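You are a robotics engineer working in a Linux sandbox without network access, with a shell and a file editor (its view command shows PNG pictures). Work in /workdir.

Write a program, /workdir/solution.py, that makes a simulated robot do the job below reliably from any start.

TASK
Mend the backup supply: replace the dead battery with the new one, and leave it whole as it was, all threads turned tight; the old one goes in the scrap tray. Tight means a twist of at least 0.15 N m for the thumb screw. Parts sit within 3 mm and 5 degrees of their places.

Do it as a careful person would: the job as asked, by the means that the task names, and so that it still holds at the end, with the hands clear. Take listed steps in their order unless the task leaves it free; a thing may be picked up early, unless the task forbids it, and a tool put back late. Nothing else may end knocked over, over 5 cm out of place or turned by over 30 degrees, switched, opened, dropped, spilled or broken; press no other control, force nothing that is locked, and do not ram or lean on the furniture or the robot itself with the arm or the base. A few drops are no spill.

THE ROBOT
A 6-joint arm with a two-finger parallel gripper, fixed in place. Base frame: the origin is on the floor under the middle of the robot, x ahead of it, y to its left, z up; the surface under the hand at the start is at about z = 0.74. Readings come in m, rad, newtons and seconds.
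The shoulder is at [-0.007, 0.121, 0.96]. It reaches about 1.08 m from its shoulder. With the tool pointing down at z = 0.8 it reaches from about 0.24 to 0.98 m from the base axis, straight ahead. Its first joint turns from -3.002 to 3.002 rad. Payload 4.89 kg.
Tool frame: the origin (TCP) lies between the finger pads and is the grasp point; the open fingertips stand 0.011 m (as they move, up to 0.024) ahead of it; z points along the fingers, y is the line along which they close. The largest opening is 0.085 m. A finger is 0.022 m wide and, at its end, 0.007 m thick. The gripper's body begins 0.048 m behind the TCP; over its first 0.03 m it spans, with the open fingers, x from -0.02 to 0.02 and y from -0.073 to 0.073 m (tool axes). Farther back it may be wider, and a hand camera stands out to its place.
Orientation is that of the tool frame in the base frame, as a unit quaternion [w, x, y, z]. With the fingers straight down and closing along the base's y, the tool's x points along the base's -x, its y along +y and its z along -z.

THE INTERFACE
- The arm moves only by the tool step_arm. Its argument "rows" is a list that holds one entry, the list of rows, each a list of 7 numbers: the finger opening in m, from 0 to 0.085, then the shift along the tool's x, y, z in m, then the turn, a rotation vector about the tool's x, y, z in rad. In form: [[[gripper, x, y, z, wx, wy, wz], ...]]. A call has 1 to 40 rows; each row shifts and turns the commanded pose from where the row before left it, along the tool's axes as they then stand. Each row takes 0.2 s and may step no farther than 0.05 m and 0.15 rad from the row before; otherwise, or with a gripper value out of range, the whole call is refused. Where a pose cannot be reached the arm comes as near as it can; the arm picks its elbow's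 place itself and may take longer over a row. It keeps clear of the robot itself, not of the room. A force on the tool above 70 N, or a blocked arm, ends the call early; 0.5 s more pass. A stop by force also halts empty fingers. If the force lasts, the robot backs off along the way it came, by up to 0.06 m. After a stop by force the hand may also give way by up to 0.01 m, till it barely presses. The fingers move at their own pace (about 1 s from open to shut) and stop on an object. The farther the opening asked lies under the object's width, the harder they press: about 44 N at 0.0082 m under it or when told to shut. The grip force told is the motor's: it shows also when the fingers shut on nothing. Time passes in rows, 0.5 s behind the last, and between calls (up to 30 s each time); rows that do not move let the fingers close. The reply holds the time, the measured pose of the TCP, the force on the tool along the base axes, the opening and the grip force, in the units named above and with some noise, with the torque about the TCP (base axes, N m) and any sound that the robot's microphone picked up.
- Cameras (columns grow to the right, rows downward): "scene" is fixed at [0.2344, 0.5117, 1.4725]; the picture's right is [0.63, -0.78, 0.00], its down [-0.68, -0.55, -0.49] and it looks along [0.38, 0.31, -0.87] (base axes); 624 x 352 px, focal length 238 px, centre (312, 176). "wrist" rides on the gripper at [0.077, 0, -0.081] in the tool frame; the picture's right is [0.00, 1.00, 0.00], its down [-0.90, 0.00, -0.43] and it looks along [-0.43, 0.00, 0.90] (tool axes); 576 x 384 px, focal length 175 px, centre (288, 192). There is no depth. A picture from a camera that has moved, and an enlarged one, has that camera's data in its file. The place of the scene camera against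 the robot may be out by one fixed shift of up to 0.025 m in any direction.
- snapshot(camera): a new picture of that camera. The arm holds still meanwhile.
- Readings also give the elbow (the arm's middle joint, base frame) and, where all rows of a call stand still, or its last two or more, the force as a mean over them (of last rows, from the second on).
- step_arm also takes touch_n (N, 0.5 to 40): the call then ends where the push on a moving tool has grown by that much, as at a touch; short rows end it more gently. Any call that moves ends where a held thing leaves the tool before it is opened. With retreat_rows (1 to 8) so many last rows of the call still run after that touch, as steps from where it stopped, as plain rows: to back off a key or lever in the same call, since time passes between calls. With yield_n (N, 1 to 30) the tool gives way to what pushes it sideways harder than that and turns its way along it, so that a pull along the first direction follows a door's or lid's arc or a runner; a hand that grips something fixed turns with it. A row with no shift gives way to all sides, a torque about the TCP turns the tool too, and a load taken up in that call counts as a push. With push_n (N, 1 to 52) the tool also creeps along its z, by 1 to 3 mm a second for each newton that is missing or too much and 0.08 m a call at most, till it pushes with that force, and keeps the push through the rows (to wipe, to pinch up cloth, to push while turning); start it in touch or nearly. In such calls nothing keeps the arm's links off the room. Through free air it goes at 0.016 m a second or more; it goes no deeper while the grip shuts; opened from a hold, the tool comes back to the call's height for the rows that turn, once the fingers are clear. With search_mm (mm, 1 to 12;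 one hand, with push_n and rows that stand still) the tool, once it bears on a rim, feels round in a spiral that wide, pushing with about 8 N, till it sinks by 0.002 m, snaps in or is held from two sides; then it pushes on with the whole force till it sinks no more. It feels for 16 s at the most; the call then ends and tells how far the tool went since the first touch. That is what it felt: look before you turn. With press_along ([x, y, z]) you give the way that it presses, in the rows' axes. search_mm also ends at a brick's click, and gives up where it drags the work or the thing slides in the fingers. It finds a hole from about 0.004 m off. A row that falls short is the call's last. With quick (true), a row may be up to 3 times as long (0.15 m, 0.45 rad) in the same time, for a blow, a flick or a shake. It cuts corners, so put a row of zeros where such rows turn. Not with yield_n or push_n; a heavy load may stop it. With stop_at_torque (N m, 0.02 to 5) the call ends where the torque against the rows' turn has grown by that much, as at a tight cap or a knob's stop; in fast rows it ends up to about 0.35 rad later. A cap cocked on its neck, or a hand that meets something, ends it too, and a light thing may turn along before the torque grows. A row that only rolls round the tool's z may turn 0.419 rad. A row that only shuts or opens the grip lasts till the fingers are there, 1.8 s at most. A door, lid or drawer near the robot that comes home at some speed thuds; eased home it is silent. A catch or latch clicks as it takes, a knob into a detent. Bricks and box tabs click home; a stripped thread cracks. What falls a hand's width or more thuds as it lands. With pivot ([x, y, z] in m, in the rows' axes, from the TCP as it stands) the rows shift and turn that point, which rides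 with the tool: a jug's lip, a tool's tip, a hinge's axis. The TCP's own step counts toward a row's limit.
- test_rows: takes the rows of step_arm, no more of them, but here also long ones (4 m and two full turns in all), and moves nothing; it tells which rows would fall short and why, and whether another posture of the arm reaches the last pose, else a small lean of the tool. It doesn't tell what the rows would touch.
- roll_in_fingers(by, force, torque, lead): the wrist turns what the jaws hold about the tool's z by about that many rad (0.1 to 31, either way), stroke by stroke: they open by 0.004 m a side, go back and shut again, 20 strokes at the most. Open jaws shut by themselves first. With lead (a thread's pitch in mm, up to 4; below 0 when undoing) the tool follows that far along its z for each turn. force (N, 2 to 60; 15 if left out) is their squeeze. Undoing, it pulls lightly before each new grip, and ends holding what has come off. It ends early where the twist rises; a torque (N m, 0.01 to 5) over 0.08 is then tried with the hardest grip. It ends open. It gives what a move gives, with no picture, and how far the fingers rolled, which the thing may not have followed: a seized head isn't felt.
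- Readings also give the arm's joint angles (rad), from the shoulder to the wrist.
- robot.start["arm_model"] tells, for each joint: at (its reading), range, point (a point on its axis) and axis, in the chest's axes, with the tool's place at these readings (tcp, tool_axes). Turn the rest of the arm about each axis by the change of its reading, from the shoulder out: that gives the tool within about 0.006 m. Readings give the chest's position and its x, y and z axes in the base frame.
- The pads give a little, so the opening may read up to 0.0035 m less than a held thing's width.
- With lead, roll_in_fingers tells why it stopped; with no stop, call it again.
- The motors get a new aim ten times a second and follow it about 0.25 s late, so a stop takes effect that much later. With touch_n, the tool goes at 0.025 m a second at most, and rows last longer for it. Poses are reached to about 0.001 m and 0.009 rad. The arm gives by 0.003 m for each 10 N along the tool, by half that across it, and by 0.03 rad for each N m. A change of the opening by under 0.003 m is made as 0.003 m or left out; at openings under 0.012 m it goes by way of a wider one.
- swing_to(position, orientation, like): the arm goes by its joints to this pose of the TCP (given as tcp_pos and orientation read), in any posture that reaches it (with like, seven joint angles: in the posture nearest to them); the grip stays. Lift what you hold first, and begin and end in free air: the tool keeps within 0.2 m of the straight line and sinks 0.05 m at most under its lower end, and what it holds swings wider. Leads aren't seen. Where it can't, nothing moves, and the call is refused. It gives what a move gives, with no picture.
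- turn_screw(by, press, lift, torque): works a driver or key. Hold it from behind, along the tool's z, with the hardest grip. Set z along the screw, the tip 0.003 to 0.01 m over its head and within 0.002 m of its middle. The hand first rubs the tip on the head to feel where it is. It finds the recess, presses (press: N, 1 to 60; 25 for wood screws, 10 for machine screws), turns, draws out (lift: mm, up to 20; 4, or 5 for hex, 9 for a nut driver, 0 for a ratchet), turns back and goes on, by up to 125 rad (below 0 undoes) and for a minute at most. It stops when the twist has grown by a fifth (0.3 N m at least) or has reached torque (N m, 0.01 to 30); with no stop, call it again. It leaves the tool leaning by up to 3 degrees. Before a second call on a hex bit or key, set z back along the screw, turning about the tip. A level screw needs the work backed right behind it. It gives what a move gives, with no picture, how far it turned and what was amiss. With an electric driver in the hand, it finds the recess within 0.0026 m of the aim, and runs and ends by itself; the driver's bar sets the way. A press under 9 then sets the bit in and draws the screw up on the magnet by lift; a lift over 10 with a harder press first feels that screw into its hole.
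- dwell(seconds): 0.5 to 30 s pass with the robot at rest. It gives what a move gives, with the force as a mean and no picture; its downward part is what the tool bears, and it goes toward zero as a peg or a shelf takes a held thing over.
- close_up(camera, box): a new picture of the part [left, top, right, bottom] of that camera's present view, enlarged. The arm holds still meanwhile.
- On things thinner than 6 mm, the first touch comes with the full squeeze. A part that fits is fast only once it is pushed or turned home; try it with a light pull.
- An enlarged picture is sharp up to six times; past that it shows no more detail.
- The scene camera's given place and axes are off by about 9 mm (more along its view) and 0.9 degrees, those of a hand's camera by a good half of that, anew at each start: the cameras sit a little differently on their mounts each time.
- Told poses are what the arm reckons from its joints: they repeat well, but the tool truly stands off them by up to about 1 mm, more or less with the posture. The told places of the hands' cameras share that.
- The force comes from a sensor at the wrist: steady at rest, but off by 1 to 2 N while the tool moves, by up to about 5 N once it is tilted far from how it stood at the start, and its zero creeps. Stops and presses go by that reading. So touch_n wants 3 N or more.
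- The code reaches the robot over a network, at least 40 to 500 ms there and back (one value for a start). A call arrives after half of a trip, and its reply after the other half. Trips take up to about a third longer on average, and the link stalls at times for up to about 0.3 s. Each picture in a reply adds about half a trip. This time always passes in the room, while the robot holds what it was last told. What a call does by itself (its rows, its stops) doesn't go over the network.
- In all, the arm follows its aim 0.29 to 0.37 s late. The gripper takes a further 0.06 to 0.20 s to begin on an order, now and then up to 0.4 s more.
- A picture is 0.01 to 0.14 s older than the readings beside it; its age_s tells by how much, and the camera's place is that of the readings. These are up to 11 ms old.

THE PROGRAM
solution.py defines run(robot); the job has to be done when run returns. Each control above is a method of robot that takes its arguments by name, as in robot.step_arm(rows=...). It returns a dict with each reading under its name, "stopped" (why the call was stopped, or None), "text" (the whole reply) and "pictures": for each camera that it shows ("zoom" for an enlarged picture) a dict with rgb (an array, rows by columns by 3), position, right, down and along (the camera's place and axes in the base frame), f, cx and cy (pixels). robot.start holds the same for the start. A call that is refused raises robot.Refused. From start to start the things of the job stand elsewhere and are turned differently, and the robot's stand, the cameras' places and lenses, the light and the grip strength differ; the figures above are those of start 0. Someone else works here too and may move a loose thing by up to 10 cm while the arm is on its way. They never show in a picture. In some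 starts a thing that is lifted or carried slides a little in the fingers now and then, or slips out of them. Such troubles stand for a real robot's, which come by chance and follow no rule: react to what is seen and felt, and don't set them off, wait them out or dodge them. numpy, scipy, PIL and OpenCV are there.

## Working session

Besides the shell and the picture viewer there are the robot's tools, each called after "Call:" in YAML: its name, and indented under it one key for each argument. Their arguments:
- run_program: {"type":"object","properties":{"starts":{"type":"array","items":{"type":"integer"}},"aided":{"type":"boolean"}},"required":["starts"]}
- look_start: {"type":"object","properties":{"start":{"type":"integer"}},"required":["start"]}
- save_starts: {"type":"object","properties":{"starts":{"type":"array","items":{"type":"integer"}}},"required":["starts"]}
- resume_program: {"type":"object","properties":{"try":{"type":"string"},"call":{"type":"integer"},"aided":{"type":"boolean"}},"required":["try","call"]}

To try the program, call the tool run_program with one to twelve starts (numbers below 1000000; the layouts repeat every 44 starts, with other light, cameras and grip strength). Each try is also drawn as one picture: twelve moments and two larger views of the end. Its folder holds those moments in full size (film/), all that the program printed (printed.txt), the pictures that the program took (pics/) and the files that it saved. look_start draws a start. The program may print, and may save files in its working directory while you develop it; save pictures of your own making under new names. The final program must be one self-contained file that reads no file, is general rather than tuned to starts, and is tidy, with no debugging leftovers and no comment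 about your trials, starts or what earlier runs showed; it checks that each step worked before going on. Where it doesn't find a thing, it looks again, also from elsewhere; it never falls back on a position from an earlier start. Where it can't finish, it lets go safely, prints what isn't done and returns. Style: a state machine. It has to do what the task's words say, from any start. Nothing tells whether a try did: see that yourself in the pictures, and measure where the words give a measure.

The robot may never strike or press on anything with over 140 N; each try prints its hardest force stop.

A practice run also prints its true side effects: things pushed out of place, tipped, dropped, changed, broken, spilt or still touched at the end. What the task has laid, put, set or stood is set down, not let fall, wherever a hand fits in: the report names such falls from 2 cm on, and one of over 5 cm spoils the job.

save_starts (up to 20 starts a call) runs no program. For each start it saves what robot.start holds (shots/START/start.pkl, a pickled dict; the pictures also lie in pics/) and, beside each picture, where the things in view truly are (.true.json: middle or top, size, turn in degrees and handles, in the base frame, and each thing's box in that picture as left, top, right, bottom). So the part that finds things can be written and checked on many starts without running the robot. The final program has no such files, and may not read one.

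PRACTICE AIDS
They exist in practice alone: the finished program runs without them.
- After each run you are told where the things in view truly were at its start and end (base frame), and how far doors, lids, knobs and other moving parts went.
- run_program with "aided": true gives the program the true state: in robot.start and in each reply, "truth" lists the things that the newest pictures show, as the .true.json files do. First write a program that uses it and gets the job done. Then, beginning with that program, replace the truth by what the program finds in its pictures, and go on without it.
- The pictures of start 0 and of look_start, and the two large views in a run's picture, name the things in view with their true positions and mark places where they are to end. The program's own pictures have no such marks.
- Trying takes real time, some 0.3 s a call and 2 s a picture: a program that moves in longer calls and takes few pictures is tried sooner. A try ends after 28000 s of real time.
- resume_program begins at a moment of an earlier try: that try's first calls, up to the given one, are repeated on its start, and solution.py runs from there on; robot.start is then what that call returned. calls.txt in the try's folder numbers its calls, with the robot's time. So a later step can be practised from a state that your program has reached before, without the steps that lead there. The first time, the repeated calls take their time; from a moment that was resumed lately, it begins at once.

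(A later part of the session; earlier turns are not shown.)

```bash
cd /workdir && cat src/a_*.py src/b_*.py
```

```text
"""Change the battery of the backup supply.

The job is a state machine (class Job). Parts are found by fitting their edges and
colours to pictures of the wrist camera, which is first calibrated on the closed unit.
Lengths are in mm, angles in rad, and a pose is a 4 x 4 matrix. The bench frame lies on
the job board where the middle of the unit is first found: x along the unit away from the
screw, y towards the leaflet, z up.
"""
import enum
import functools
import itertools
import re
from collections import namedtuple

import cv2
import numpy as np
from scipy.spatial.transform import Rotation

DEG = np.pi / 180
X, Y, Z = np.eye(3)


# ---------------------------------------------------------------- geometry

def frame(rotation=None, position=(0, 0, 0)):
    pose = np.eye(4)
    if rotation is not None:
        pose[:3, :3] = rotation
    pose[:3, 3] = position
    return pose


def shift(x=0.0, y=0.0, z=0.0):
    return frame(None, (x, y, z))


def turn(vector):
    return frame(Rotation.from_rotvec(vector).as_matrix())


def turn_about(point, vector):
    return shift(*point) @ turn(vector) @ shift(*-np.asarray(point))


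def inverse(pose):
    return frame(pose[:3, :3].T, -pose[:3, :3].T @ pose[:3, 3])


def moved(pose, points):
    return np.asarray(points, float) @ pose[:3, :3].T + pose[:3, 3]


def length(vectors):
    return np.linalg.norm(vectors, axis=-1)


def unit(vectors):
    return vectors / (length(vectors)[..., None] + 1e-9)


def turn_between(first, second):
    """The rotation vector, in the outer frame, that turns one pose into the other."""
    return Rotation.from_matrix(second[:3, :3] @ first[:3, :3].T).as_rotvec()


def apart(first, second):
    """Distance and angle between two poses."""
    return length(first[:3, 3] - second[:3, 3]), length(turn_between(first, second))


def heading(pose):
    return np.arctan2(pose[1, 0], pose[0, 0])


def slant(vectors):
    """Angle of unit vectors from straight up."""
    return np.arccos(np.clip(vectors[..., 2], -1, 1))


def pointing_down(yaw, position=(0, 0, 0)):
    return frame(turn(Z * yaw)[:3, :3] * [1, -1, -1], position)


def aligning(source, target):
    """The shortest turn that takes one unit vector to another."""
    axis = np.cross(source, target)
    if length(axis) < 1e-6:
        axis = np.cross(source, Y if abs(source[1]) < 0.9 else X)
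    return unit(axis) * np.arccos(np.clip(source @ target, -1, 1))


def ramp(values, low, high):
    return np.clip((values - low) / (high - low), 0, 1)


def directions(count):
    """Unit vectors spread evenly over the sphere."""
    heights = 1 - (2 * np.arange(count) + 1) / count
    angles = np.arange(count) * np.pi * (3 - 5 ** 0.5)
    radii = np.sqrt(1 - heights ** 2)
    return np.c_[radii * np.cos(angles), radii * np.sin(angles), heights]


def disc(centre, radius, step):
    """The points of a square grid that lie in a disc."""
    line = np.arange(-int(radius / step), int(radius / step) + 1) * step
    points = np.stack(np.meshgrid(line, line), -1).reshape(-1, 2)
    return points[length(points) <= radius] + np.asarray(centre)[:2]


def nudged(poses, values, axes=np.eye(3)):
    """Poses shifted, and turned about their own origins, by six values along the axes."""
    values = np.asarray(values, float)
    result = np.array(np.broadcast_to(poses, (*values.shape[:-1], 4, 4)))
    turns = Rotation.from_rotvec(values[..., 3:] @ axes.T).as_matrix()
    result[..., :3, :3] = turns @ result[..., :3, :3]
    result[..., :3, 3] += values[..., :3] @ axes.T
    return result


# ---------------------------------------------------------------- shapes

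COLOURS = ("orange", "red", "green", "blue", "light", "grey", "dark")
VIEWPOINTS = directions(200)
TEMPLATE_EDGES, TEMPLATE_SPOTS = 60, 20


class Solid:
    """A convex upright prism; the outline runs anticlockwise."""

    def __init__(self, outline, bottom, top, colour=None, rounding=0.0):
        outline = np.array(outline, float)
        self.colour, self.rounding = colour, rounding
        sides = np.roll(outline, -1, 0) - outline
        self.sides = unit(np.c_[sides[:, 1], -sides[:, 0], np.zeros(len(sides))])
        self.normals = np.vstack([self.sides, -Z, Z])
        self.offsets = np.r_[(self.sides[:, :2] * outline).sum(1), -bottom, top]
        self.corners = np.array([[*xy, z] for z in (bottom, top) for xy in outline])

    def edges(self):
        """Each edge as: ends, the two faces' normals, rounding, whether it is a crease."""
        count = len(self.sides)
        sharp = self.rounding < 0.8
        low, high = self.corners[:count], self.corners[count:]
        for i, side in enumerate(self.sides):
            j = (i + 1) % count
            yield low[i], low[j], side, -Z, self.rounding, sharp
            yield high[i], high[j], side, Z, self.rounding, sharp
            yield low[j], high[j], side, self.sides[j], self.rounding, sharp and count == 4

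    def faces(self):
        """Top, bottom and four sides, each as four corners and its normal."""
        count = len(self.sides)
        for i in range(0, count, count // 4):
            j = (i + 1) % count
            yield self.corners[[i, j, j + count, i + count]], self.sides[i]
        yield self.corners[:count:count // 4], -Z
        yield self.corners[count::count // 4], Z


def box(x, y, z, colour=None, rounding=0.0):
    """A box; x and y are ranges, or whole widths about zero."""
    (x0, x1), (y0, y1) = ((-v / 2, v / 2) if np.isscalar(v) else sorted(v) for v in (x, y))
    return Solid([(x0, y0), (x1, y0), (x1, y1), (x0, y1)], *z, colour, rounding)


def cylinder(centre, radius, z, colour=None):
    angles = np.arange(20) * 18 * DEG
    return Solid(np.c_[np.cos(angles), np.sin(angles)] * radius + centre, *z, colour)


class Print:
    """A rectangle printed on a face; the coordinate that is no range names the face."""

    def __init__(self, x, y, z, outward, colour=None):
        spans = [(v,) if np.isscalar(v) else v for v in (x, y, z)]
        self.corners = np.array(list(itertools.product(*spans)), float)[[0, 1, 3, 2]]
        self.outward, self.colour = outward, colour

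    def edges(self):
        for start, end in zip(self.corners, np.roll(self.corners, -1, 0)):
            yield start, end, self.outward, self.outward, 0.0, True

    def faces(self):
        yield self.corners, self.outward

    def covers(self, point):
        return np.all((point > self.corners.min(0) - 1) & (point < self.corners.max(0) + 1))


class Bodies:
    """Solids at their poses, for tests of distance and sight."""

    def __init__(self, placed):
        normals = [solid.normals @ pose[:3, :3].T for solid, pose in placed]
        self.normals = np.vstack(normals)
        self.offsets = np.concatenate([solid.offsets + turned @ pose[:3, 3]
                                       for (solid, pose), turned in zip(placed, normals)])
        sizes = [len(turned) for turned in normals]
        self.skins = np.repeat([0.15 + 0.45 * solid.rounding for solid, _ in placed], sizes)
        self.starts = np.cumsum([0, *sizes[:-1]])
        self.corners = [moved(pose, solid.corners) for solid, pose in placed]
        self._reliefs = {}

    def distances(self, points):
        """How far each point lies outside each solid; below zero inside."""
        return np.maximum.reduceat(points @ self.normals.T - self.offsets, self.starts, -1)

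    def first_hits(self, eye, points):
        """The share of the way from the eye to each point at which a solid is met."""
        rates = ((points - eye) @ self.normals.T).astype(np.float32)
        rates[np.abs(rates) < 1e-6] = 1e-6
        crossings = (self.offsets - self.skins - self.normals @ eye).astype(np.float32) / rates
        enters = np.maximum.reduceat(np.where(rates < 0, crossings, 0), self.starts, 1)
        leaves = np.minimum.reduceat(np.where(rates > 0, crossings, np.inf), self.starts, 1)
        return np.where((enters > 0) & (enters < leaves), enters, 1e6).min(1)

    def heights(self, places, margin=0):
        """The highest surface within a margin of each x, y."""
        if margin not in self._reliefs:
            relief = np.full((1200, 1200), TABLE_Z, np.float32)
            for corners in sorted(self.corners, key=lambda c: c[:, 2].max()):
                hull = cv2.convexHull(np.round(corners[:, :2] + 600).astype(np.int32))
                cv2.fillConvexPoly(relief, hull, float(corners[:, 2].max()))
            self._reliefs[margin] = cv2.dilate(relief, np.ones((2 * margin + 1,) * 2, np.uint8))
        cells = np.clip(places[..., :2] + 600.5, 0, 1199).astype(np.int32)
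        return self._reliefs[margin][cells[..., 1], cells[..., 0]]

    def headroom(self, poses, points, margin):
        """For each pose, how far the points that ride on it stay above all within a margin."""
        poses = poses.astype(np.float32)
        points = points.astype(np.float32) @ poses[:, :3, :3].mT + poses[:, None, :3, 3]
        return (points[..., 2] - self.heights(points, margin)).min(1)


class Shape:
    """A rigid thing made of solids and prints, sampled along its edges and on its faces.

    Faint solids take up room and hide things, but their edges are not looked for.
    """

    def __init__(self, solids, prints=(), spacing=3.0, faint=()):
        self.solids = [*solids, *faint]
        self.bodies = Bodies(self.at(np.eye(4)))
        self.corners = np.vstack(self.bodies.corners)
        self.radius, self.spacing = length(self.corners).max(), spacing
        self._sample_edges([*self.solids, *prints], spacing, faint)
        self._sample_faces(prints)

    def at(self, pose):
        return [(solid, pose) for solid in self.solids]

    def _buried(self, points, owner):
        others = [solid is not owner for solid in self.solids]
        return (self.bodies.distances(points)[..., others] < 0).any(-1)

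    def _sample_edges(self, pieces, spacing, faint):
        rows, wire = [], [self.corners]
        for piece in pieces:
            for start, end, first, second, rounding, crease in piece.edges():
                count = max(1, round(length(end - start) / spacing))
                points = start + np.outer((np.arange(count) + 0.5) / count, end - start)
                if isinstance(piece, Solid):
                    wire.append(points)
                    one, other, both = (self._buried(points + 0.2 * step, piece) for step
                                        in (first - second, second - first, first + second))
                    points = points[~(one & other) & (both | ~(one | other))]
                rows += [(point - rounding * (first + second), unit(end - start),
                          first, second, rounding, crease)
                         for point in points if piece not in faint]
        (self.points, self.tangents, self.first, self.second, self.rounding,
         self.crease) = map(np.array, zip(*rows))
        self.wire = np.vstack(wire)

    def _sample_faces(self, prints):
        spots, normals, colours = [], [], []
        for piece in (p for p in (*self.solids, *prints) if p.colour):
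            printed = isinstance(piece, Print)
            for corners, normal in piece.faces():
                middle = corners.mean(0)
                for point in middle + (corners - middle) * (0.7 if printed else 0.6):
                    if printed or not (self._buried(point + 0.2 * normal, piece)
                                       or any(p.covers(point) for p in prints)):
                        spots.append(point)
                        normals.append(normal)
                        colours.append(COLOURS.index(piece.colour))
        self.spots, self.spot_normals = np.reshape(spots, (-1, 3)), np.reshape(normals, (-1, 3))
        self.spot_colours = np.array(colours, int)

    def outline_from(self, eye, facing=0.0):
        """Places and directions of the edge samples that show from an eye in the own frame.

        A crease needs a face that is turned to the eye by more than the cosine facing.
        """
        rays = unit(eye - self.points)
        first, second = (rays * self.first).sum(1), (rays * self.second).sum(1)
        index = np.flatnonzero(np.where(self.crease, np.maximum(first, second) > facing,
                                        first * second < 0))
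        outward = unit(np.cross(self.tangents[index], rays[index]))
        outward *= np.sign((outward * (self.first + self.second)[index]).sum(1))[:, None]
        points = self.points[index] + self.rounding[index, None] * outward
        shown = self.bodies.first_hits(eye, points) >= 1
        return points[shown], self.tangents[index[shown]]

    def spots_from(self, eye):
        """Places and colours of the face samples that show from an eye in the own frame."""
        facing = (unit(eye - self.spots) * self.spot_normals).sum(1) > 0.25
        shown = facing & (self.bodies.first_hits(eye, self.spots) >= 1)
        return self.spots[shown], self.spot_colours[shown]

    def templates(self):
        """Equally many edge and face samples for each of the viewpoints."""
        def thinned(arrays, count):
            index = (np.arange(count) * 0.618034 % 1 * len(arrays[0])).astype(int)
            return [array[index] for array in arrays]

        rows = [thinned(self.outline_from(eye), TEMPLATE_EDGES)
                + thinned(self.spots_from(eye), TEMPLATE_SPOTS)
                for eye in VIEWPOINTS * (150 + 1.5 * self.radius)]
        return [np.array(column, np.float32) for column in zip(*rows)]


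# ---------------------------------------------------------------- the things of the job

TABLE_Z = -12.0
BOARD_ABOVE_FLOOR = 752.0

# Where the pads can take a part: closing direction, point between them, width.
Pinch = namedtuple("Pinch", "axis point width")


class Grip(namedtuple("Grip", "pinch pose opening cost")):
    """One way to hold a part: the tool's pose in its frame, and the opening to come with."""

    @property
    def is_square(self):
        """Whether the pads lie flat on the part."""
        return abs(self.pose[:3, 1] @ self.pinch.axis) > np.cos(1.5 * DEG)


class Part:
    """A loose thing. The first pinch is the one it is fitted by, the first rest is upright.

    home is its pose in the frame of the unit, rests are the own directions that point up when
    it lies still, and folds tells how often it repeats in a turn about its own z.
    """

    def __init__(self, name, shape, home, pinches, rests, folds=1):
        self.name, self.shape, self.home = name, shape, home
        self.pinches, self.rests, self.folds = pinches, unit(np.array(rests, float)), folds

    def twins(self, pose, most=360):
        """Poses in which the part looks the same."""
        count = min(self.folds, most)
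        return [pose @ turn(Z * 2 * np.pi * i / count) for i in range(count)]

    def foot(self, pose):
        """The height of the part's lowest point."""
        return moved(pose, self.shape.corners)[:, 2].min()

    def sunk(self, pose):
        """How deep a pose would have the part in the board or the table."""
        corners = moved(pose, self.shape.corners)
        inward = (corners + pose[:3, 3]) / 2
        return max((WORKTOP.heights(inward) - corners[:, 2]).max(), 0)

    def resting(self, up, yaw):
        """The pose at rest on the bench frame's origin with one of its directions up."""
        turned = turn(Z * yaw) @ turn(aligning(up, Z))
        return shift(z=-self.foot(turned)) @ turned

    def off(self, pose, target):
        """Distance and angle from the nearest twin of a target."""
        return min((apart(pose, twin) for twin in self.twins(target)), key=lambda d: d[1])

    def levelled(self, pose):
        """The pose made exactly level if it is nearly one of rest, and not sunk."""
        up = self.rests[(self.rests @ pose[2, :3]).argmax()]
        tilt = aligning(pose[:3, :3] @ up, Z)
        if length(tilt) < 3 * DEG:
            pose = turn_about(pose[:3, 3], tilt) @ pose
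        return shift(z=min(self.sunk(pose), 4)) @ pose

    def fits_by(self, grip):
        """Whether a grip is good for pushing the part home."""
        return (grip.pinch is self.pinches[0] and grip.is_square
                and slant(-grip.pose[:3, 2]) < 31 * DEG)

    def grips(self):
        """All the grips in which nothing but the pads touches the part."""
        grips = []
        for (rank, pinch), side, pitch, aside, depth in itertools.product(
                enumerate(self.pinches), (-1, 1), range(0, 360, 10), (0, -6, 6), (6, 2, 12)):
            y, z = side * pinch.axis, X if pinch.axis[2] else -Z
            pose = (frame(np.c_[np.cross(y, z), y, z], pinch.point) @ turn(Y * pitch * DEG)
                    @ shift(aside, 0, depth - fingertip(pinch.width)))
            points = moved(pose, hand(round(pinch.width) + 4).wire)
            if self.shape.bodies.distances(points).min() > 1:
                cost = (0.2 * rank + 0.03 * side + 0.05 * (pitch > 0)
                        + abs(aside) / 25 + abs(depth - 6) / 20)
                grips += [Grip(pinch, pose, round(pinch.width) + 18, cost),
                          Grip(pinch, pose, round(pinch.width) + 8, cost + 0.5)]
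        return grips


def battery(name, label):
    shape = Shape(
        [box(97.2, 43.2, (-26, 26), "grey", 0.5),
         *(box((-38.6, -37.4), (9.6 * s, 14.4 * s), (26, 32.5)) for s in (1, -1))],
        [Print((-21, 13), (-11, 11), 26.1, Z, label),
         Print((-42.5, -33.5), (7, 17), 26.1, Z, "blue"),
         Print((-42.5, -33.5), (-17, -7), 26.1, Z, "red"),
         Print((-40.5, 40.5), -21.7, (5.7, 24.5), -Y)])
    pinches = [Pinch(Y, (-3, 0, 14.5), 43), Pinch(Y, (0, 0, 0), 43), Pinch(Z, (0, 0, 0), 52)]
    for s in (1, -1):
        pinches += [Pinch(Y, (24 * s, 0, 21), 43), Pinch(Z, (0, 18 * s, 0), 52)]
    return Part(name, shape, shift(28, 0, 31), pinches, [Z, -Z, X, -X, Y, -Y])


DEAD, NEW = battery("dead battery", "red"), battery("new battery", "green")
LINK = Part(
    "terminal link",
    Shape([box(46.2, 38.2, (-7.75, 7.75), "orange", 1.4),
           box((-16, -8), 24, (-15.75, -7.75), "orange")],
          [Print((11, 16.8), (11.9, 14.3), 7.85, Z, "dark"),
           Print((11, 16.8), (-11.2, -10), 7.85, Z),
           Print((13.3, 14.5), (-13.5, -7.7), 7.85, Z)], 2),
    shift(-24, 0, 64.75),
    [Pinch(Y, (0, 0, 1), 38), Pinch(X, (0, 0, 0), 46), Pinch(Z, (8, 0, 0), 15.5)],
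    [(-0.258, 0, 1), -Z, X, -X, Y, -Y])
CLAMP = Part(
    "battery clamp",
    Shape([box(64.2, 16.2, (-0.5, 3.7), "light"), box(36.2, 16.2, (3.6, 14.4), "light", 1.8),
           *(box((28 * s, 32.1 * s), 16.2, (-21, -0.4)) for s in (1, -1))], spacing=2),
    shift(52, 0, 58) @ turn(Z * -90 * DEG),
    [Pinch(Y, (0, 0, 8.5), 16), Pinch(X, (0, 0, -4), 64)],
    [Z, -Z, X, -X, Y, -Y], folds=2)
COVER = Part(
    "cover",
    Shape([box(180.4, 96.4, (-25, 25), "light"), box((-23, 47), 15.3, (22, 39.3), rounding=2)],
          spacing=4),
    shift(0, 0, 57), [Pinch(Y, (0, 0, 33.5), 16)], [Z])
SCREW = Part(
    "thumb screw",
    Shape([cylinder((0, 0), 12.2, (-5.2, 6), "dark"), cylinder((0, 0), 5.2, (-8, -5)),
           cylinder((0, 0), 2, (-18.8, -7.8))], spacing=2),
    shift(-70, 0, 94.5) @ turn(Z * 90 * DEG),
    [Pinch(Y, (0, 0, 0.5), 24), Pinch(Y, (0, 0, -2.5), 24)],
    [(1, 0, 0.72), Z, -Z, X], folds=120)
TRAY = Part(
    "scrap tray",
    Shape([box(150, 110, (-15, -11), "red", 1.5)],
          [Print((-75.4, 75.4), (-55.4, 55.4), 13.9, Z)], 5,
          [*(box(150, (52 * s, 55 * s), (-13, 15), "red", 1.5) for s in (1, -1)),
           *(box((72 * s, 75 * s), 108, (-13, 15), "red", 1.5) for s in (1, -1))]),
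    shift(-245, 80, 15), [], [Z], folds=2)
BASE = Part(
    "backup supply",
    Shape([box(180, 96, (0, 32), "dark"), box((-43, -29.5), 29, (35, 57))],
          [Print((-83.7, -27), (-40.3, 40.3), 36.1, Z, "green"),
           Print((-22.7, 79.6), (-23.6, 23.6), 36.1, Z)], 5,
          [box(173, 89, (31, 36)), cylinder((-70, 0), 5.5, (35, 78)),
           *(box((41.5, 62.5), (25.5 * s, 34 * s), (35, 44), "grey") for s in (1, -1)),
           box((-80, -55), (-36, -25), (35, 50)), box((-81, -50), (14, 37), (35, 60)),
           box((-72, -57), (11, 38), (35, 66))]),
    np.eye(4), [], [Z])

UNIT_HALF = np.array([90, 48])
TRAY_FLOOR, TRAY_INSIDE = -11, np.array([72, 52])
TIGHT_SCREW = shift(z=-4.5) @ SCREW.home
BOARD = box(680, (-150, 170), (TABLE_Z, 0), "grey")
CLOSED_UNIT = [box(180, 96, (0, 32), "dark"), box(180.4, 96.4, (32, 82), "light"),
               cylinder((-70, 0), 12.1, (84.5, 96), "dark")]
STATION = Shape([BOARD, *CLOSED_UNIT[:2], box((-320, -170), (25, 135), (0, 30), "red")],
                [Print((-77, -63), (-7, 7), 96, Z, "dark")], spacing=12)
GAUGE = Shape([BOARD, *CLOSED_UNIT], spacing=6)
LEAFLET = [box(480, (182 + 0.45 * z, 420), (z + TABLE_Z, z + 50)) for z in range(0, 300, 60)]
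FIXTURES = [(solid, np.eye(4)) for solid in (box(1400, 1400, (-60, TABLE_Z)), BOARD, *LEAFLET)]
WORKTOP = Bodies(FIXTURES[:2])


def fingertip(gap):
    """How far the fingertips stand ahead of the tool's origin."""
    return np.sqrt(57.15 ** 2 - (gap / 2 - 5.5) ** 2) - 32.75


@functools.cache
def hand(gap, with_camera=True):
    """The gripper in the tool frame, at an opening in whole mm."""
    tip, inner = fingertip(gap), gap / 2
    solids = [box(40, 130 + 0.2 * gap, (-80, -46)), box((-58, 38), 90, (-160, -64))]
    for s in (1, -1):
        solids += [box(22, (s * inner, s * (inner + 7.5)), (tip - 38, tip)),
                   box(16, (s * (inner + 7), s * (inner + 15)), (tip - 38, tip - 11)),
                   box(38, (s * inner, s * (inner + 31)), (tip - 62, tip - 36)),
                   box(38, (s * (0.75 * inner + 1), s * (0.7 * inner + 44)), (-50, tip - 56))]
    if with_camera:
        solids.append(box((38, 104), 40, (-115, -66)))
    return Shape(solids, spacing=8)
```

```bash
cd /workdir && cat src/c_*.py src/d_*.py
```

```text
# ---------------------------------------------------------------- vision

BINS = 8
GRAZING = 0.2

# How far a pose may be off: along x, y and z, and about them.
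FREE = np.array([20, 20, 20, 20 * DEG, 20 * DEG, 20 * DEG])
FLAT = np.array([20, 20, 0.2, 0.05 * DEG, 0.05 * DEG, 20 * DEG])
RESTING = np.array([10, 10, 3, 1 * DEG, 1 * DEG, 10 * DEG])
LEANING = np.array([10, 10, 5, 6 * DEG, 6 * DEG, 10 * DEG])
PINCHED = np.array([8, 0.7, 5, 1 * DEG, 3 * DEG, 0.6 * DEG])

# samples counts the points on edges that the quality rests on.
Match = namedtuple("Match", "quality pose samples")


class View:
    """One picture with its camera."""

    def __init__(self, picture):
        self.rgb = cv2.GaussianBlur(np.asarray(picture["rgb"], np.float32), (0, 0), 1.0)
        self.size = np.array(self.rgb.shape[1::-1])
        self.focal, self.centre = picture["f"], (picture["cx"] - 0.5, picture["cy"] - 0.5)
        axes = np.c_[picture["right"], picture["down"], picture["along"]]
        self.told = frame(Rotation.from_matrix(axes).as_matrix(),
                          np.asarray(picture["position"]) * 1000)
        self.slopes = [cv2.Sobel(self.rgb, cv2.CV_32F, *way, scale=1 / 8)
                       for way in ((1, 0), (0, 1))]
        self.grain = 0.5 + 1.5 * np.median(length(self.slopes[0][::3, ::3]))
        self.matrix = self.eye = self.screens = None
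        self._maps = {}

    def projection(self, bench, lens):
        """The 3 x 4 matrix from the bench frame to pixels; lens corrects the told camera."""
        camera = inverse(bench) @ self.told @ shift(*lens[:3]) @ turn(lens[3:6])
        focal = self.focal * (1 + lens[6])
        inner = [[focal, 0, self.centre[0]], [0, focal, self.centre[1]], [0, 0, 1]]
        return inner @ inverse(camera)[:3]

    def place(self, bench, lens):
        self.matrix = self.projection(bench, lens)
        self.eye = -np.linalg.solve(self.matrix[:, :3], self.matrix[:, 3])

    def millimetre(self, point):
        """How many pixels a millimetre measures at a point."""
        return self.focal / max(self.matrix[2] @ [*point, 1], 50)

    def shows(self, points, matrix=None):
        """Which points lie in the picture with nothing known before them."""
        matrix = self.matrix if matrix is None else matrix
        pixels = projected(matrix, points)
        inside = np.all((pixels > 2) & (pixels < self.size - 3), -1)
        ahead = points @ matrix[2, :3] + matrix[2, 3] > 10
        short = 1 - 2.5 / length(points - self.eye)
        return inside & ahead & (self.screens.first_hits(self.eye, points) > short)

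    def depths(self):
        """The depth of the known things at every fourth pixel."""
        columns, rows = np.meshgrid(*(np.arange(1.5, n + 2, 4) for n in self.size))
        pixels = np.stack([columns, rows, np.ones_like(rows)], -1).reshape(-1, 3)
        rays = pixels @ np.linalg.inv(self.matrix[:, :3]).T
        return self.screens.first_hits(self.eye, self.eye + rays).reshape(rows.shape)

    def colours(self):
        """For each of COLOURS, how well each pixel agrees with it."""
        hue, saturation, value = cv2.split(cv2.cvtColor(self.rgb / 255, cv2.COLOR_RGB2HSV))
        saturation = saturation * value / (value + 0.03)
        vivid, tinted = ramp(saturation, 0.25, 0.45), ramp(saturation, 0.12, 0.25)
        plain = ramp(saturation, 0.5, 0.35)
        relative = value / np.clip(np.median(value), 0.25, 0.42)

        def near(middle, width):
            return ramp(np.abs((hue - middle + 180) % 360 - 180), width + 7, width)

        return np.array([vivid * near(24, 11), vivid * near(358, 11),
                         tinted * near(135, 30), vivid * near(225, 20),
                         plain * ramp(relative, 0.7, 1.1), plain * ramp(relative, 2.2, 1.6),
                         ramp(relative, 1.2, 0.6)], np.float32)

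    def maps(self, slack):
        """Edge strength by direction, spread over slack pixels, and then the colours."""
        slack = int(np.clip(round(slack), 1, 16))
        if slack not in self._maps:
            across, down = self.slopes
            cosine, sine = (across ** 2 - down ** 2).sum(-1), 2 * (across * down).sum(-1)
            power = np.hypot(cosine, sine) + 1e-6
            strength = np.maximum(np.sqrt(power) - 1.5 * self.grain, 0)
            strength /= strength + 4
            kernel = cv2.getStructuringElement(cv2.MORPH_ELLIPSE, (2 * slack - 1,) * 2)
            layers = []
            for angle in np.arange(BINS) * 2 * np.pi / BINS:
                agreement = -(cosine * np.cos(angle) + sine * np.sin(angle)) / power
                layer = (strength * ramp(agreement, 0.6, 0.9)).astype(np.float32)
                layers.append(cv2.GaussianBlur(cv2.dilate(layer, kernel), (0, 0), 0.6 * slack))
            self._maps[slack] = np.concatenate([layers, self.colours]).astype(np.float16)
        return self._maps[slack]

    def edges_near(self, pixels, normals, reach):
        """Offset and strength of the likeliest edge along each normal."""
        steps = np.arange(-int(reach) - 2, int(reach) + 3)
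        lines = pixels[:, None] + steps[:, None] * normals[:, None]
        tangents = normals[:, None, ::-1] * [-1, 1]
        across, down = (sum(cv2.remap(slope, (lines + k * tangents).astype(np.float32), None,
                                      cv2.INTER_LINEAR) for k in (-2, 0, 2)) / 3
                        for slope in self.slopes)
        nx, ny = normals.T[:, :, None, None]
        slopes = length(nx * across + ny * down)
        askew = length(ny * across - nx * down)[:, 1:-1]
        before, here, after = slopes[:, :-2], slopes[:, 1:-1], slopes[:, 2:]
        bend = np.minimum(before - 2 * here + after, -1e-6)
        offsets = steps[1:-1] + np.clip(0.5 * (before - after) / bend, -0.5, 0.5)
        excess = np.maximum(here - self.grain, 0)
        peaks = (here >= before) & (here > after) & (askew < 0.5 * here)
        strengths = np.where(peaks, excess / (excess + 3), 0)
        best = (strengths * np.exp(-(offsets / reach) ** 2)).argmax(1)
        rows = np.arange(len(best))
        return offsets[rows, best], strengths[rows, best]


def projected(matrix, points):
    scaled = points @ matrix[:, :3].T + matrix[:, 3]
    return scaled[..., :2] / np.maximum(scaled[..., 2:], 1)


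def outline(shape, pose, view, matrix, facing=0.0):
    """The shape's edge samples that show: own places and directions, pixels, normals.

    Of samples that crowd together in the picture only one counts.
    """
    points, tangents = shape.outline_from(moved(inverse(pose), view.eye), facing)
    pixels = projected(matrix @ pose, points)
    cells = pixels // (0.7 * shape.spacing * view.millimetre(pose[:3, 3])) @ [1, 10000]
    shown = np.flatnonzero(view.shows(moved(pose, points), matrix))
    shown = shown[np.unique(cells[shown], return_index=True)[1]]
    points, tangents, pixels = points[shown], tangents[shown], pixels[shown]
    along = unit(projected(matrix @ pose, points + 0.1 * tangents) - pixels)
    return points, tangents, pixels, along[:, ::-1] * [-1, 1]


def adjust(shape, views, model, spreads, reaches):
    """The values at which the shape's edges lie best on those in the pictures.

    model(values) gives the shape's pose and each view's projection; spreads tell how far
    each value is expected to be from zero, reaches how many mm each round looks for edges.
    """
    values = np.zeros(len(spreads))
    for reach in reaches:
        pose, matrices = model(values * spreads)
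        varied = [model((values + step) * spreads) for step in np.eye(len(values)) * 1e-4]
        blocks = []
        for i, (view, matrix) in enumerate(zip(views, matrices)):
            points, _, pixels, normals = outline(shape, pose, view, matrix)
            if len(points):
                span = np.clip(reach * view.millimetre(pose[:3, 3]), 2.5, 45)
                rates = [((projected(m[i] @ p, points) - pixels) * normals).sum(1) * 1e4
                         for p, m in varied]
                blocks.append(np.c_[(*view.edges_near(pixels, normals, span),
                                     np.full(len(points), span / 3), *rates)])
        if not blocks:
            break
        table = np.vstack(blocks)
        (offsets, strengths, scales), rates = table[:, :3].T, table[:, 3:]
        change = np.zeros(len(values))
        for softness in (9, 3, 1, 1, 1):
            weights = 0.3 * strengths / (softness * scales ** 2 + (offsets - rates @ change) ** 2)
            change = np.linalg.solve(rates.T @ (rates * weights[:, None]) + np.eye(len(values)),
                                     rates.T @ (weights * offsets) - values)
        values = values + change
    return values * spreads


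def fitted(shape, pose, views, spreads=FREE, axes=np.eye(3), reach=3.0):
    """The match of a shape near a pose."""
    matrices = [view.matrix for view in views]
    values = adjust(shape, views, lambda v: (nudged(pose, v, axes), matrices), spreads,
                    np.geomspace(reach, 0.7, 5))
    pose = nudged(pose, values, axes)
    qualities = [quality(shape, pose, view) for view in views]
    samples = sum(len(outline(shape, pose, view, view.matrix, GRAZING)[0]) for view in views)
    return Match((np.mean(qualities) + min(qualities)) / 2, pose, samples)


def quality(shape, pose, view):
    """From 0 to 1: how much of the shape's edges and colours a picture shows at a pose."""
    points, tangents, pixels, normals = outline(shape, pose, view, view.matrix, GRAZING)
    spots, colours = shape.spots_from(moved(inverse(pose), view.eye))
    shown = view.shows(moved(pose, spots))
    if not len(points) or not shown.any():
        return 0.0
    slack = max(1.2, 0.45 * view.millimetre(pose[:3, 3]))
    offsets, strengths = view.edges_near(pixels, normals, 2 * slack)
    hits = ramp(strengths, 0, 0.45) * ramp(np.abs(offsets), 1.6 * slack, 0.6 * slack)
    ways = np.abs(tangents).argmax(1)
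    edges = np.average(hits, weights=np.bincount(ways)[ways] ** -0.4)
    columns, rows = np.round(projected(view.matrix @ pose, spots[shown])).astype(int).T
    colours = colours[shown]
    colour = np.average(view.colours[colours, rows, columns],
                        weights=np.bincount(colours)[colours] ** -0.5)
    enough = ramp(len(points) * shape.spacing / shape.radius, 0.4, 2.8)
    return float(edges * (0.3 + 0.7 * colour) * enough)


def rough_scores(shape, poses, view, slack, share=1.0):
    """A quick score for each of many poses that forgives slack mm; share thins the samples."""
    edge_count, spot_count = int(TEMPLATE_EDGES * share), int(TEMPLATE_SPOTS * share)
    points, tangents, spots, colours = shape.templates
    samples = np.concatenate([points[:, :edge_count], spots[:, :spot_count]], 1)
    weights = np.repeat([0.6 / edge_count, 0.4 / spot_count], [edge_count, spot_count])
    maps = view.maps(slack * view.millimetre(np.median(poses[:, :3, 3], 0)))
    scores = []
    for batch in np.array_split(poses.astype(np.float32), len(poses) // 2000 + 1):
        eyes = np.einsum("nij,ni->nj", batch[:, :3, :3], view.eye - batch[:, :3, 3])
        aspect = (eyes @ VIEWPOINTS.T).argmax(1)
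        matrices = (view.matrix.astype(np.float32) @ batch).transpose(0, 2, 1)
        scaled = samples[aspect] @ matrices[:, :3] + matrices[:, None, 3]
        depths = np.maximum(scaled[..., 2], 1)
        u, v = scaled[..., 0] / depths, scaled[..., 1] / depths
        steps = tangents[aspect, :edge_count] @ matrices[:, :3]
        angles = np.arctan2(steps[..., 1] - v[:, :edge_count] * steps[..., 2],
                            steps[..., 0] - u[:, :edge_count] * steps[..., 2])
        layers = np.c_[np.round(angles * (BINS / np.pi)).astype(np.int32) % BINS,
                       colours[aspect, :spot_count].astype(np.int32)]
        columns = np.clip(u + 0.5, 0, view.size[0] - 1).astype(np.int32)
        rows = np.clip(v + 0.5, 0, view.size[1] - 1).astype(np.int32)
        shown = ((np.abs(columns - u) < 1) & (np.abs(rows - v) < 1)
                 & (depths * 0.97 < view.depths[rows // 4, columns // 4]))
        scores.append(np.where(shown, maps[layers, rows, columns], np.float32(0.25)) @ weights)
    return np.concatenate(scores)


def leaders(shape, poses, scores, count, distance):
    """Indices of the best poses that differ by more than a distance at the shape's rim."""
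    order = np.argsort(-scores)[:60 * count]
    marks = np.c_[poses[order, :3, 3], poses[order, :3, :3].reshape(-1, 9) * shape.radius / 2]
    chosen = []
    while len(order) and len(chosen) < count:
        chosen.append(order[0])
        distinct = length(marks - marks[0]) > distance
        order, marks = order[distinct], marks[distinct]
    return np.array(chosen, int)


def best_matches(shape, batches, views, step, spreads=FREE, axes=np.eye(3), count=10):
    """Sift batches of poses that lie step mm apart, and fit the best of them."""
    def score(poses, slack):
        return sum(rough_scores(shape, poses, view, slack) for view in views)

    kept = []
    for poses in batches:
        first = rough_scores(shape, poses, views[-1], 0.7 * step, 0.3)
        kept.append(poses[np.argsort(-first)[:40 + len(poses) // 40]])
    poses = np.concatenate(kept)
    poses = poses[leaders(shape, poses, score(poses, 0.7 * step), 16 * count, 1.5 * step)]
    random = np.random.default_rng(0)
    for size, keep in ((0.7, 12), (0.6, 8), (0.5, 4), (0.35, 2), (0.25, 1)):
        widths = np.minimum(np.repeat([1, 1.5 / shape.radius], 3) * size * step, spreads)
        changes = random.normal(size=(len(poses), 50, 6)) * widths
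        changes[:, 0] = 0
        tried = nudged(np.repeat(poses, 50, 0), changes.reshape(-1, 6), axes)
        scores = score(tried, (0.5 if size > 0.4 else 0.25) * step).reshape(-1, 50)
        poses = tried[np.arange(len(poses)) * 50 + scores.argmax(1)]
        poses = poses[leaders(shape, poses, scores.max(1), keep * count, step)]
    matches = [fitted(shape, pose, views, spreads, axes, max(2, step / 2)) for pose in poses]
    return sorted(matches, key=lambda match: -match.quality)


def match_near(shape, pose, views, spreads, axes=np.eye(3)):
    """The best match close to a pose, or a little way off where that is clearly better."""
    def beats(match, other, margin):
        return (match.quality > other.quality + margin
                and match.quality * match.samples > other.quality * other.samples)

    random = np.random.default_rng(0)
    best = close = fitted(shape, pose, views, spreads, axes)
    for size in (7, 4, 3, 2):
        widths = np.minimum(spreads, np.repeat([size, size * DEG], 3))
        starts = nudged(pose if size > 3 else best.pose, random.normal(0, widths, (2000, 6)), axes)
        scores = sum(rough_scores(shape, starts, view, size / 4) for view in views)
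        for start in starts[leaders(shape, starts, scores, 6, size / 1.5)]:
            match = fitted(shape, start, views, spreads, axes, size / 2 + 0.5)
            best = match if beats(match, best, 0) else best
    return best if beats(best, close, 0.03) else close


def lying_poses(part, up, places, step, ground):
    """Batches of poses of a part let down on the ground with one of its directions up."""
    wire = part.shape.wire[::len(part.shape.wire) // 60 + 1]
    span = 2 * np.pi / (part.folds if abs(up[2]) > 0.999 else 1)
    count = int(np.ceil(span * part.shape.radius / (1.3 * step)))
    for angle in np.arange(count) * span / count:
        turned = turn(Z * angle) @ turn(aligning(up, Z))
        points = moved(turned, wire).astype(np.float32)
        points[:, 2] += part.foot(turned) - points[:, 2].min()
        poses = np.repeat([turned], len(places), 0)
        poses[:, :2, 3] = places
        under = ground.heights(places[:, None].astype(np.float32) + 0.85 * points[:, :2])
        poses[:, 2, 3] = (under - points[:, 2]).max(1)
        yield poses


def find_station(view, places, angles):
    """The best match of the board with unit and tray, over places and headings."""
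    level = nudged(np.eye(4), np.c_[places, np.zeros((len(places), 4))])
    batches = (level @ turn(Z * angle) for angle in angles)
    spreads = np.array([30, 30, 10, 0.7 * DEG, 0.7 * DEG, 10 * DEG])
    return best_matches(STATION, batches, [view], 20, spreads)[0]


# ---------------------------------------------------------------- the arm

WIDE_OPEN = 85
CLEARANCE = 15
FREE_HEIGHT = 100
PLAY = np.repeat([1.0, 0.6 * DEG], 3)


class Setback(Exception):
    """A step did not work; the state that it belongs to can be tried again."""


class Stuck(Setback):
    """A part does not come along with the fingers."""


class Reach:
    """Which tool poses the arm can take in the posture that it starts in."""

    def __init__(self, start, bench):
        model = start["arm_model"]
        points = 1000 * (np.array([*model["point"], model["tcp"]]) + start["chest position"])
        shoulder, elbow, wrist, tcp = points[[0, 3, 4, 7]]
        across, inward, down = np.array(model["axis"])[[1, 5, 6]]
        self.shoulder = moved(inverse(bench), shoulder)
        self.aside = (tcp - shoulder) @ across
        self.behind, self.hand = (wrist - tcp) @ inward, (tcp - wrist) @ down
        self.span = length(np.cross([elbow - shoulder, wrist - elbow], across)).sum()
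        self.roll_limit = model["range"][6][1]

    def posture(self, tools):
        """The wrist's two joints as seen from the shoulder, and the last joint's angle."""
        x, z = tools[..., :3, 0], tools[..., :3, 2]
        outer = tools[..., :3, 3] - self.hand * z - self.shoulder
        pan = (np.arctan2(outer[..., 1], outer[..., 0])
               - np.arcsin(np.clip(self.aside / length(outer[..., :2]), -1, 1)))
        across = np.stack([-np.sin(pan), np.cos(pan), 0 * pan], -1)
        inward = unit(np.cross(across, z))
        roll = np.arctan2((np.cross(inward, x) * z).sum(-1), (inward * x).sum(-1))
        return outer + self.behind * inward - self.aside * across, outer, roll

    def spare(self, tools, rise):
        """How many mm the arm is from being stretched, with the tools raised by so much."""
        return self.span - 8 - length(self.posture(tools)[0] + Z * rise)

    def allows(self, tools, rise):
        inner, outer, roll = self.posture(tools)
        lowest = np.minimum(inner[..., 2], outer[..., 2]) + self.shoulder[2]
        return ((self.spare(tools, rise) > 0) & (np.abs(roll) < self.roll_limit - 0.15)
                & (lowest > 125))

    def leaned(self, tools, pivot, rise, most):
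        """Tool poses leant about a pivot by as few degrees as bring them into reach."""
        axis = unit(np.cross(pivot - self.shoulder, Z))
        step = turn_about(pivot, axis * 2 * DEG)
        for _ in range(most // 2):
            far = self.spare(tools, rise) <= 0
            if not far.any():
                break
            tools = np.where(far[..., None, None], step @ tools, tools)
        return tools


class Arm:
    """The robot's moves in the bench frame, and what it holds."""

    def __init__(self, robot):
        self.robot, self.reading = robot, robot.start
        self.opening = WIDE_OPEN
        self.load = self.in_hand = None
        self.bench = shift(z=BOARD_ABOVE_FLOOR)
        self.reach, self.aim = Reach(robot.start, self.bench), self.pose

    def set_bench(self, bench):
        self.aim = inverse(bench) @ self.bench @ self.aim
        self.bench, self.reach = bench, Reach(self.robot.start, bench)

    @property
    def pose(self):
        rotation = Rotation.from_quat(np.roll(self.reading["orientation"], -1)).as_matrix()
        return inverse(self.bench) @ frame(rotation, np.array(self.reading["tcp_pos"]) * 1000)

    @property
    def gap(self):
        return float(np.clip(self.reading["finger_gap"] * 1000, 0, WIDE_OPEN))

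    def ask(self, control, **arguments):
        try:
            return getattr(self.robot, control)(**arguments)
        except self.robot.Refused as refusal:
            raise Setback(f"{control} was refused: {refusal}") from refusal

    def act(self, control, **arguments):
        """Make a move; tells why it was stopped, if it was.

        Rows count from the commanded pose, which is never told. aim follows it, and is
        drawn to the measured pose: gently within the arm's play, else at once.
        """
        self.reading = self.ask(control, **arguments)
        error = np.r_[(self.pose - self.aim)[:3, 3], turn_between(self.aim, self.pose)]
        self.aim = nudged(self.aim, error - 0.7 * error * (np.abs(error) < PLAY))
        return self.reading["stopped"] or ""

    def follow(self, path, step=40.0, touch=None):
        """Go straight from pose to pose in rows of step mm; tells what stopped it."""
        aims = [self.aim]
        for pose in path:
            here = aims[-1]
            change = np.r_[(pose - here)[:3, 3], turn_between(here, pose)]
            count = int(max(length(change[:3]) / step, length(change[3:]) / 0.145)) + 1
            aims += [nudged(here, change * (i + 1) / count) for i in range(count)]
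        aims.append(aims[-1])
        steps = [inverse(before) @ after for before, after in itertools.pairwise(aims)]
        rows = [np.r_[self.opening / 1000, s[:3, 3] / 1000, turn_between(np.eye(4), s)].tolist()
                for s in steps]
        guard = {"touch_n": touch} if touch else {}
        for first in range(0, len(rows), 40):
            self.aim = aims[min(first + 40, len(rows))]
            stopped = self.act("step_arm", rows=[rows[first:first + 40]], **guard)
            if stopped:
                return stopped
        return ""

    def rise(self, height, step=40.0, touch=None):
        """Go straight up, or down by a height below zero."""
        return self.follow([shift(z=height) @ self.aim], step, touch)

    def settle(self, target):
        """Take out what is left of the way to a pose in free air."""
        for _ in range(3):
            distance, angle = apart(self.pose, target)
            if distance < 1 and angle < 0.6 * DEG:
                break
            stopped = self.follow([target], 10)
            if stopped:
                return stopped
        return ""

    def set_opening(self, opening):
        self.opening = opening
        self.act("step_arm", rows=[[[opening / 1000, 0, 0, 0, 0, 0, 0]] * 3])

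    def route(self, target, ground):
        """Poses that lead to a target clear of the ground; a load is kept as low as it can be."""
        start = self.aim
        tilt = aligning(start[:3, 2], target[:3, 2])
        roll = heading(inverse(turn(tilt) @ start) @ target)
        wrist_roll = self.reach.posture(target)[2] - self.reach.posture(start)[2]
        roll += 2 * np.pi * round((wrist_roll - roll) / (2 * np.pi))
        legs = int(max(apart(start, target)[0] / (24 if self.load else 39),
                       np.hypot(roll, length(tilt)) / 0.14)) + 1
        shares = np.linspace(0, 1, 4 * legs + 1)
        path = np.array([turn(tilt * share) @ start @ turn(Z * roll * share) for share in shares])
        path[:, :3, 3] = np.linspace(start[:3, 3], target[:3, 3], len(path)) * [1, 1, 0]
        points = [hand(round(gap)).wire for gap in (self.gap, self.gap if self.load
                                                    else self.opening)]
        if self.load:
            points.append(moved(self.in_hand, self.load.shape.wire))
        needs = CLEARANCE - ground.headroom(path, np.vstack(points), 8)
        if self.load:
            ways = length(path[:, None, :2, 3] - path[:, :2, 3])
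            path[:, 2, 3] = (needs - np.maximum(ways - 15, 0)).max(1)
        else:
            path[:, 2, 3] = np.maximum(np.linspace(start[2, 3], target[2, 3], len(path)),
                                       max(needs.max(), FREE_HEIGHT))
        return [path[0], *path[::4], path[-1], target]

    def travel(self, target, ground):
        """Go to a pose over everything that stands on the way."""
        distance, angle = apart(self.pose, target)
        stopped = ""
        if distance > 8 or angle > 8 * DEG:
            stopped = self.follow(self.route(target, ground), 25 if self.load else 40)
        if not stopped and apart(self.pose, target)[0] < 15:
            stopped = self.settle(target)
        if stopped or apart(self.pose, target)[0] > 3:
            raise Setback(f"the hand did not get where it should: {stopped or 'out of reach'}")
```

```bash
cd /workdir && cat src/e_*.py
```

```text
# ---------------------------------------------------------------- looking

# The least quality of a match: where a thing is expected, anywhere, and to stop searching.
EXPECTED, SEEN, SURE = 0.45, 0.55, 0.7
CALIBRATION = np.array([6, 6, 10, DEG, DEG, DEG, 0.01, 20, 20, 20, 3 * DEG])
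TWO_VIEWS = ((40, 16 * DEG), (-40, 0))
SEARCH_RADIUS = 140
SEARCH_CENTRES = list(itertools.product((-290, -100, 100, 290), (-90, 90)))


class Scene:
    """Where the parts are, as far as the wrist camera has shown."""

    def __init__(self, arm):
        self.arm = arm
        self.wrist = View(arm.robot.start["pictures"]["wrist"])
        self.mount = inverse(arm.bench @ arm.pose) @ self.wrist.told
        self.lens = np.zeros(7)
        self.poses = {part: part.home for part in (BASE, DEAD, LINK, CLAMP, COVER, TRAY)}
        self.poses[SCREW] = TIGHT_SCREW
        self.clues = {NEW: shift(*TRAY.home[:3, 3] * (-1, 1, 1))}
        self.obstacles = []

    def placed(self, *without):
        return FIXTURES + self.obstacles + [item for part, pose in self.poses.items()
                                            if part not in without for item in part.shape.at(pose)]

    def ground(self, *without):
        return Bodies(self.placed(*without))

    def forget(self, part):
        """Keep only a clue to where a part may be."""
        self.clues[part] = self.poses.pop(part)

    def home(self, part):
        return self.poses[BASE] @ part.home

    def is_home(self, part):
        return self.is_at(part, self.home(part))

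    def is_at(self, part, target, distance=2.5, angle=4 * DEG):
        if part not in self.poses:
            return False
        return all(np.less(part.off(self.poses[part], target), (distance, angle)))

    def picture(self, points, *subjects):
        """A close-up round some points; all known things but the subjects may hide them."""
        self.wrist.told = self.arm.bench @ self.arm.pose @ self.mount
        size = self.wrist.size
        pixels = projected(self.wrist.projection(self.arm.bench, self.lens), points).clip(0, size)
        low, high = pixels.min(0) - 12, pixels.max(0) + 12
        half = size / 2 * np.clip(((high - low) / size).max(), 1 / 5, 1)
        middle = np.clip((low + high) / 2, half, size - half)
        reply = self.arm.ask("close_up", camera="wrist",
                             box=np.r_[middle - half, middle + half].tolist())
        view = View(reply["pictures"]["zoom"])
        view.place(self.arm.bench, self.lens)
        screens = self.placed(*subjects) + hand(round(self.arm.gap), False).at(self.arm.pose)
        if self.arm.load and self.arm.load not in subjects:
            screens += self.arm.load.shape.at(self.arm.pose @ self.arm.in_hand)
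        view.screens = Bodies(screens)
        return view

    def stand_over(self, point, distance, yaw=-90 * DEG, aside=0.0, lean=0.0):
        """Bring the camera of the open hand to a distance above a point."""
        self.arm.opening = WIDE_OPEN
        tool = pointing_down(yaw, point) @ shift(*[0.2 * distance, aside, -distance]
                                                 - self.mount[:3, 3])
        tool = turn_about(point, X * lean) @ tool
        self.arm.travel(self.arm.reach.leaned(tool, point, 10, 40), self.ground())

    def find_bench(self):
        """Put the bench frame roughly on the unit, looking about until a camera shows it."""
        arm = self.arm
        arm.set_bench(shift(z=BOARD_ABOVE_FLOOR))
        start, pictures = arm.pose, arm.robot.start["pictures"]
        for swing in (0, 0, 25, -25, 50, -50):
            if not pictures:
                arm.follow([turn(Z * swing * DEG) @ start])
                pictures = {name: arm.ask("snapshot", camera=name)["pictures"][name]
                            for name in ("wrist", "scene")}
            for name in ("wrist", "scene"):
                if self._fix_bench(pictures[name], 1050, 180):
                    return
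            pictures = None
        raise Setback("the backup supply is not in sight")

    def _fix_bench(self, picture, radius, degrees):
        view = View(picture)
        view.place(self.arm.bench, self.lens)
        view.screens = Bodies(hand(round(self.arm.gap), False).at(self.arm.pose))
        places = disc((0, 0), radius, 20)
        pixels = projected(view.matrix, np.c_[places, np.zeros(len(places))])
        places = places[np.all((pixels > 0) & (pixels < view.size), 1)]
        match = find_station(view, places, np.arange(-degrees, degrees, 4) * DEG)
        if match.quality > SEEN:
            self.arm.set_bench(self.arm.bench @ shift(*match.pose[:3, 3])
                               @ turn(Z * heading(match.pose)))
        return match.quality > SEEN

    def calibrate(self):
        """Work out the camera's true mount and the bench frame from views of the closed unit."""
        top, views = Z * 82, []
        self.stand_over(top, 240)
        if not self._fix_bench(self.arm.ask("snapshot", camera="wrist")["pictures"]["wrist"],
                               60, 12):
            raise Setback("the backup supply is not where it seemed to be")
        unit_corners = np.vstack([solid.corners for solid in CLOSED_UNIT])
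        for distance, yaw, aside, lean in ((240, -90, 0, 0), (170, -180, 0, 0), (160, -90, 0, 25),
                                           (170, 0, 0, 0), (200, -90, 200, 0), (200, -90, -250, 0)):
            self.stand_over(top, distance, yaw * DEG, aside, lean * DEG)
            views.append(self.picture(GAUGE.corners if distance >= 200 else 1.15 * unit_corners))
            views[-1].screens = Bodies(hand(WIDE_OPEN, False).at(self.arm.pose))
        if not any(self._fit_mount(views, offset)
                   for offset in sorted(disc((0, 0), 20, 6), key=length)):
            raise Setback("the views of the unit do not agree")

    def _fit_mount(self, views, offset):
        """Try a calibration, beginning with camera and bench both off by an offset."""
        offset = np.array([*offset, 0])
        camera = inverse(self.arm.bench) @ views[0].told

        def unpack(values):
            return (self.arm.bench @ shift(*values[7:10] + offset) @ turn(Z * values[10]),
                    np.r_[values[:3] + offset @ camera[:3, :3], values[3:7]])

        def model(values):
            return np.eye(4), [view.projection(*unpack(values)) for view in views]

        bench, lens = unpack(adjust(GAUGE, views, model, CALIBRATION, np.geomspace(14, 0.7, 12)))
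        for view in views:
            view.place(bench, lens)
        qualities = [quality(GAUGE, np.eye(4), view) for view in views]
        if min(qualities) < EXPECTED or np.mean(qualities) < 0.66:
            return False
        self.lens = lens
        self.arm.set_bench(bench)
        return True

    def glance(self, part, spreads=FLAT):
        """Look from where the hand is whether a part lies as believed; if not, forget it."""
        pose = self.poses[part]
        view = self.picture(moved(pose, part.shape.corners), part)
        match = match_near(part.shape, pose, [view], spreads)
        if match.quality > EXPECTED:
            self.poses[part] = part.levelled(match.pose)
        else:
            self.forget(part)
        return part in self.poses

    def visit(self, part, spreads=FLAT):
        """Go and glance at a part from above."""
        self.stand_over(self.poses[part][:3, 3], 150 + 0.8 * part.shape.radius)
        return self.glance(part, spreads)

    def confirm(self, part):
        """See whether a part still lies as believed, and find it if not."""
        if part in self.poses:
            self.visit(part, RESTING if part.pinches else FLAT)
        self.find(part)

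    def follow_unit(self):
        """See where the unit, which is loose, stands now; what is in it has gone along."""
        base, mark = self.poses[BASE], COVER if self.is_home(COVER) else BASE
        relative = {part: inverse(base) @ pose for part, pose in self.poses.items()}
        if self.visit(mark) or self.search(mark, [base[:2, 3]]):
            base = shift(*self.poses[mark][:2, 3]) @ turn(Z * heading(self.poses[mark]))
        self.poses.update({part: base @ pose for part, pose in relative.items()
                           if np.all(np.abs(pose[:2, 3]) < UNIT_HALF)})

    def find(self, part):
        """Search for a part whose pose isn't known: first round its clue, then everywhere."""
        if part not in self.poses:
            clue = self.clues[part][:2, 3]
            centres = [clue, *sorted(SEARCH_CENTRES, key=lambda centre: length(centre - clue))]
            if not self.search(part, centres):
                raise Setback(f"the {part.name} is not to be found")

    def search(self, part, centres):
        """Look for a part round one centre after the other; tells whether it was found."""
        best = Match(SEEN, None, 0)
        for guess in itertools.chain(*(self._guesses(part, np.array([*centre, 25]))
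                                       for centre in centres)):
            if guess.quality > 0.8 * best.quality:
                best = max(best, self._examine(part, guess.pose), key=lambda m: m.quality)
            if best.quality > SURE:
                break
        if best.pose is not None:
            twin = min(part.twins(best.pose), key=lambda pose: pose[2, :3] @ -part.rests[0])
            self.poses[part] = part.levelled(twin)
        return part in self.poses

    def _examine(self, part, pose):
        """The match of a part near a pose, any way round, from two close views."""
        views = []
        for aside, lean in TWO_VIEWS:
            self.stand_over(pose[:3, 3], 150 + 0.8 * part.shape.radius, aside=aside, lean=lean)
            views.append(self.picture(moved(pose, part.shape.corners), part))

        def evidence(match):
            turned = part.off(match.pose, self.clues[part])[1]
            doubt = 0.015 * turned + 0.4 * ramp(part.sunk(match.pose), 4, 12)
            return (match.quality - 0.4 - doubt) * match.samples

        flips = (0 * Z, Z, X, Y) if len(part.rests) > 1 else (0 * Z, Z)
        return max((match_near(part.shape, pose @ turn(np.pi * axis), views, FREE)
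                    for axis in flips), key=evidence)

    def _guesses(self, part, centre):
        """Matches of a part round a centre: at its clue or home, at rest, leaning any way."""
        step = np.clip(part.shape.radius / 7, 4, 12)
        places, ground, views = disc(centre, SEARCH_RADIUS, step), self.ground(part), []
        area = disc(centre, SEARCH_RADIUS + part.shape.radius / 2, 20)
        for aside, lean in TWO_VIEWS:
            self.stand_over(centre, 260, aside=aside, lean=lean)
            views.append(self.picture(np.c_[area, np.zeros(len(area))], part))

        def best_of(ups, spreads):
            return max((best_matches(part.shape, lying_poses(part, up, places, step, ground),
                                     views, step, spreads, count=3)[0] for up in ups),
                       key=lambda match: match.quality)

        yield match_near(part.shape, self.clues[part], views, LEANING)
        if part.pinches:
            yield match_near(part.shape, self.home(part), views, LEANING)
        yield best_of(part.rests, RESTING)
        if len(part.rests) > 1:
            yield best_of(directions(40), LEANING)
        elif part.pinches:
            yield best_of(directions(200)[:16], LEANING)

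    def measure_load(self, spreads):
        """See how the held part sits in the fingers."""
        arm = self.arm
        pose = arm.pose @ arm.in_hand
        view = self.picture(moved(pose, arm.load.shape.corners), arm.load)
        match = match_near(arm.load.shape, pose, [view], spreads, arm.pose[:3, :3])
        if match.quality > EXPECTED:
            arm.in_hand = inverse(arm.pose) @ match.pose
        return match.quality > EXPECTED
```

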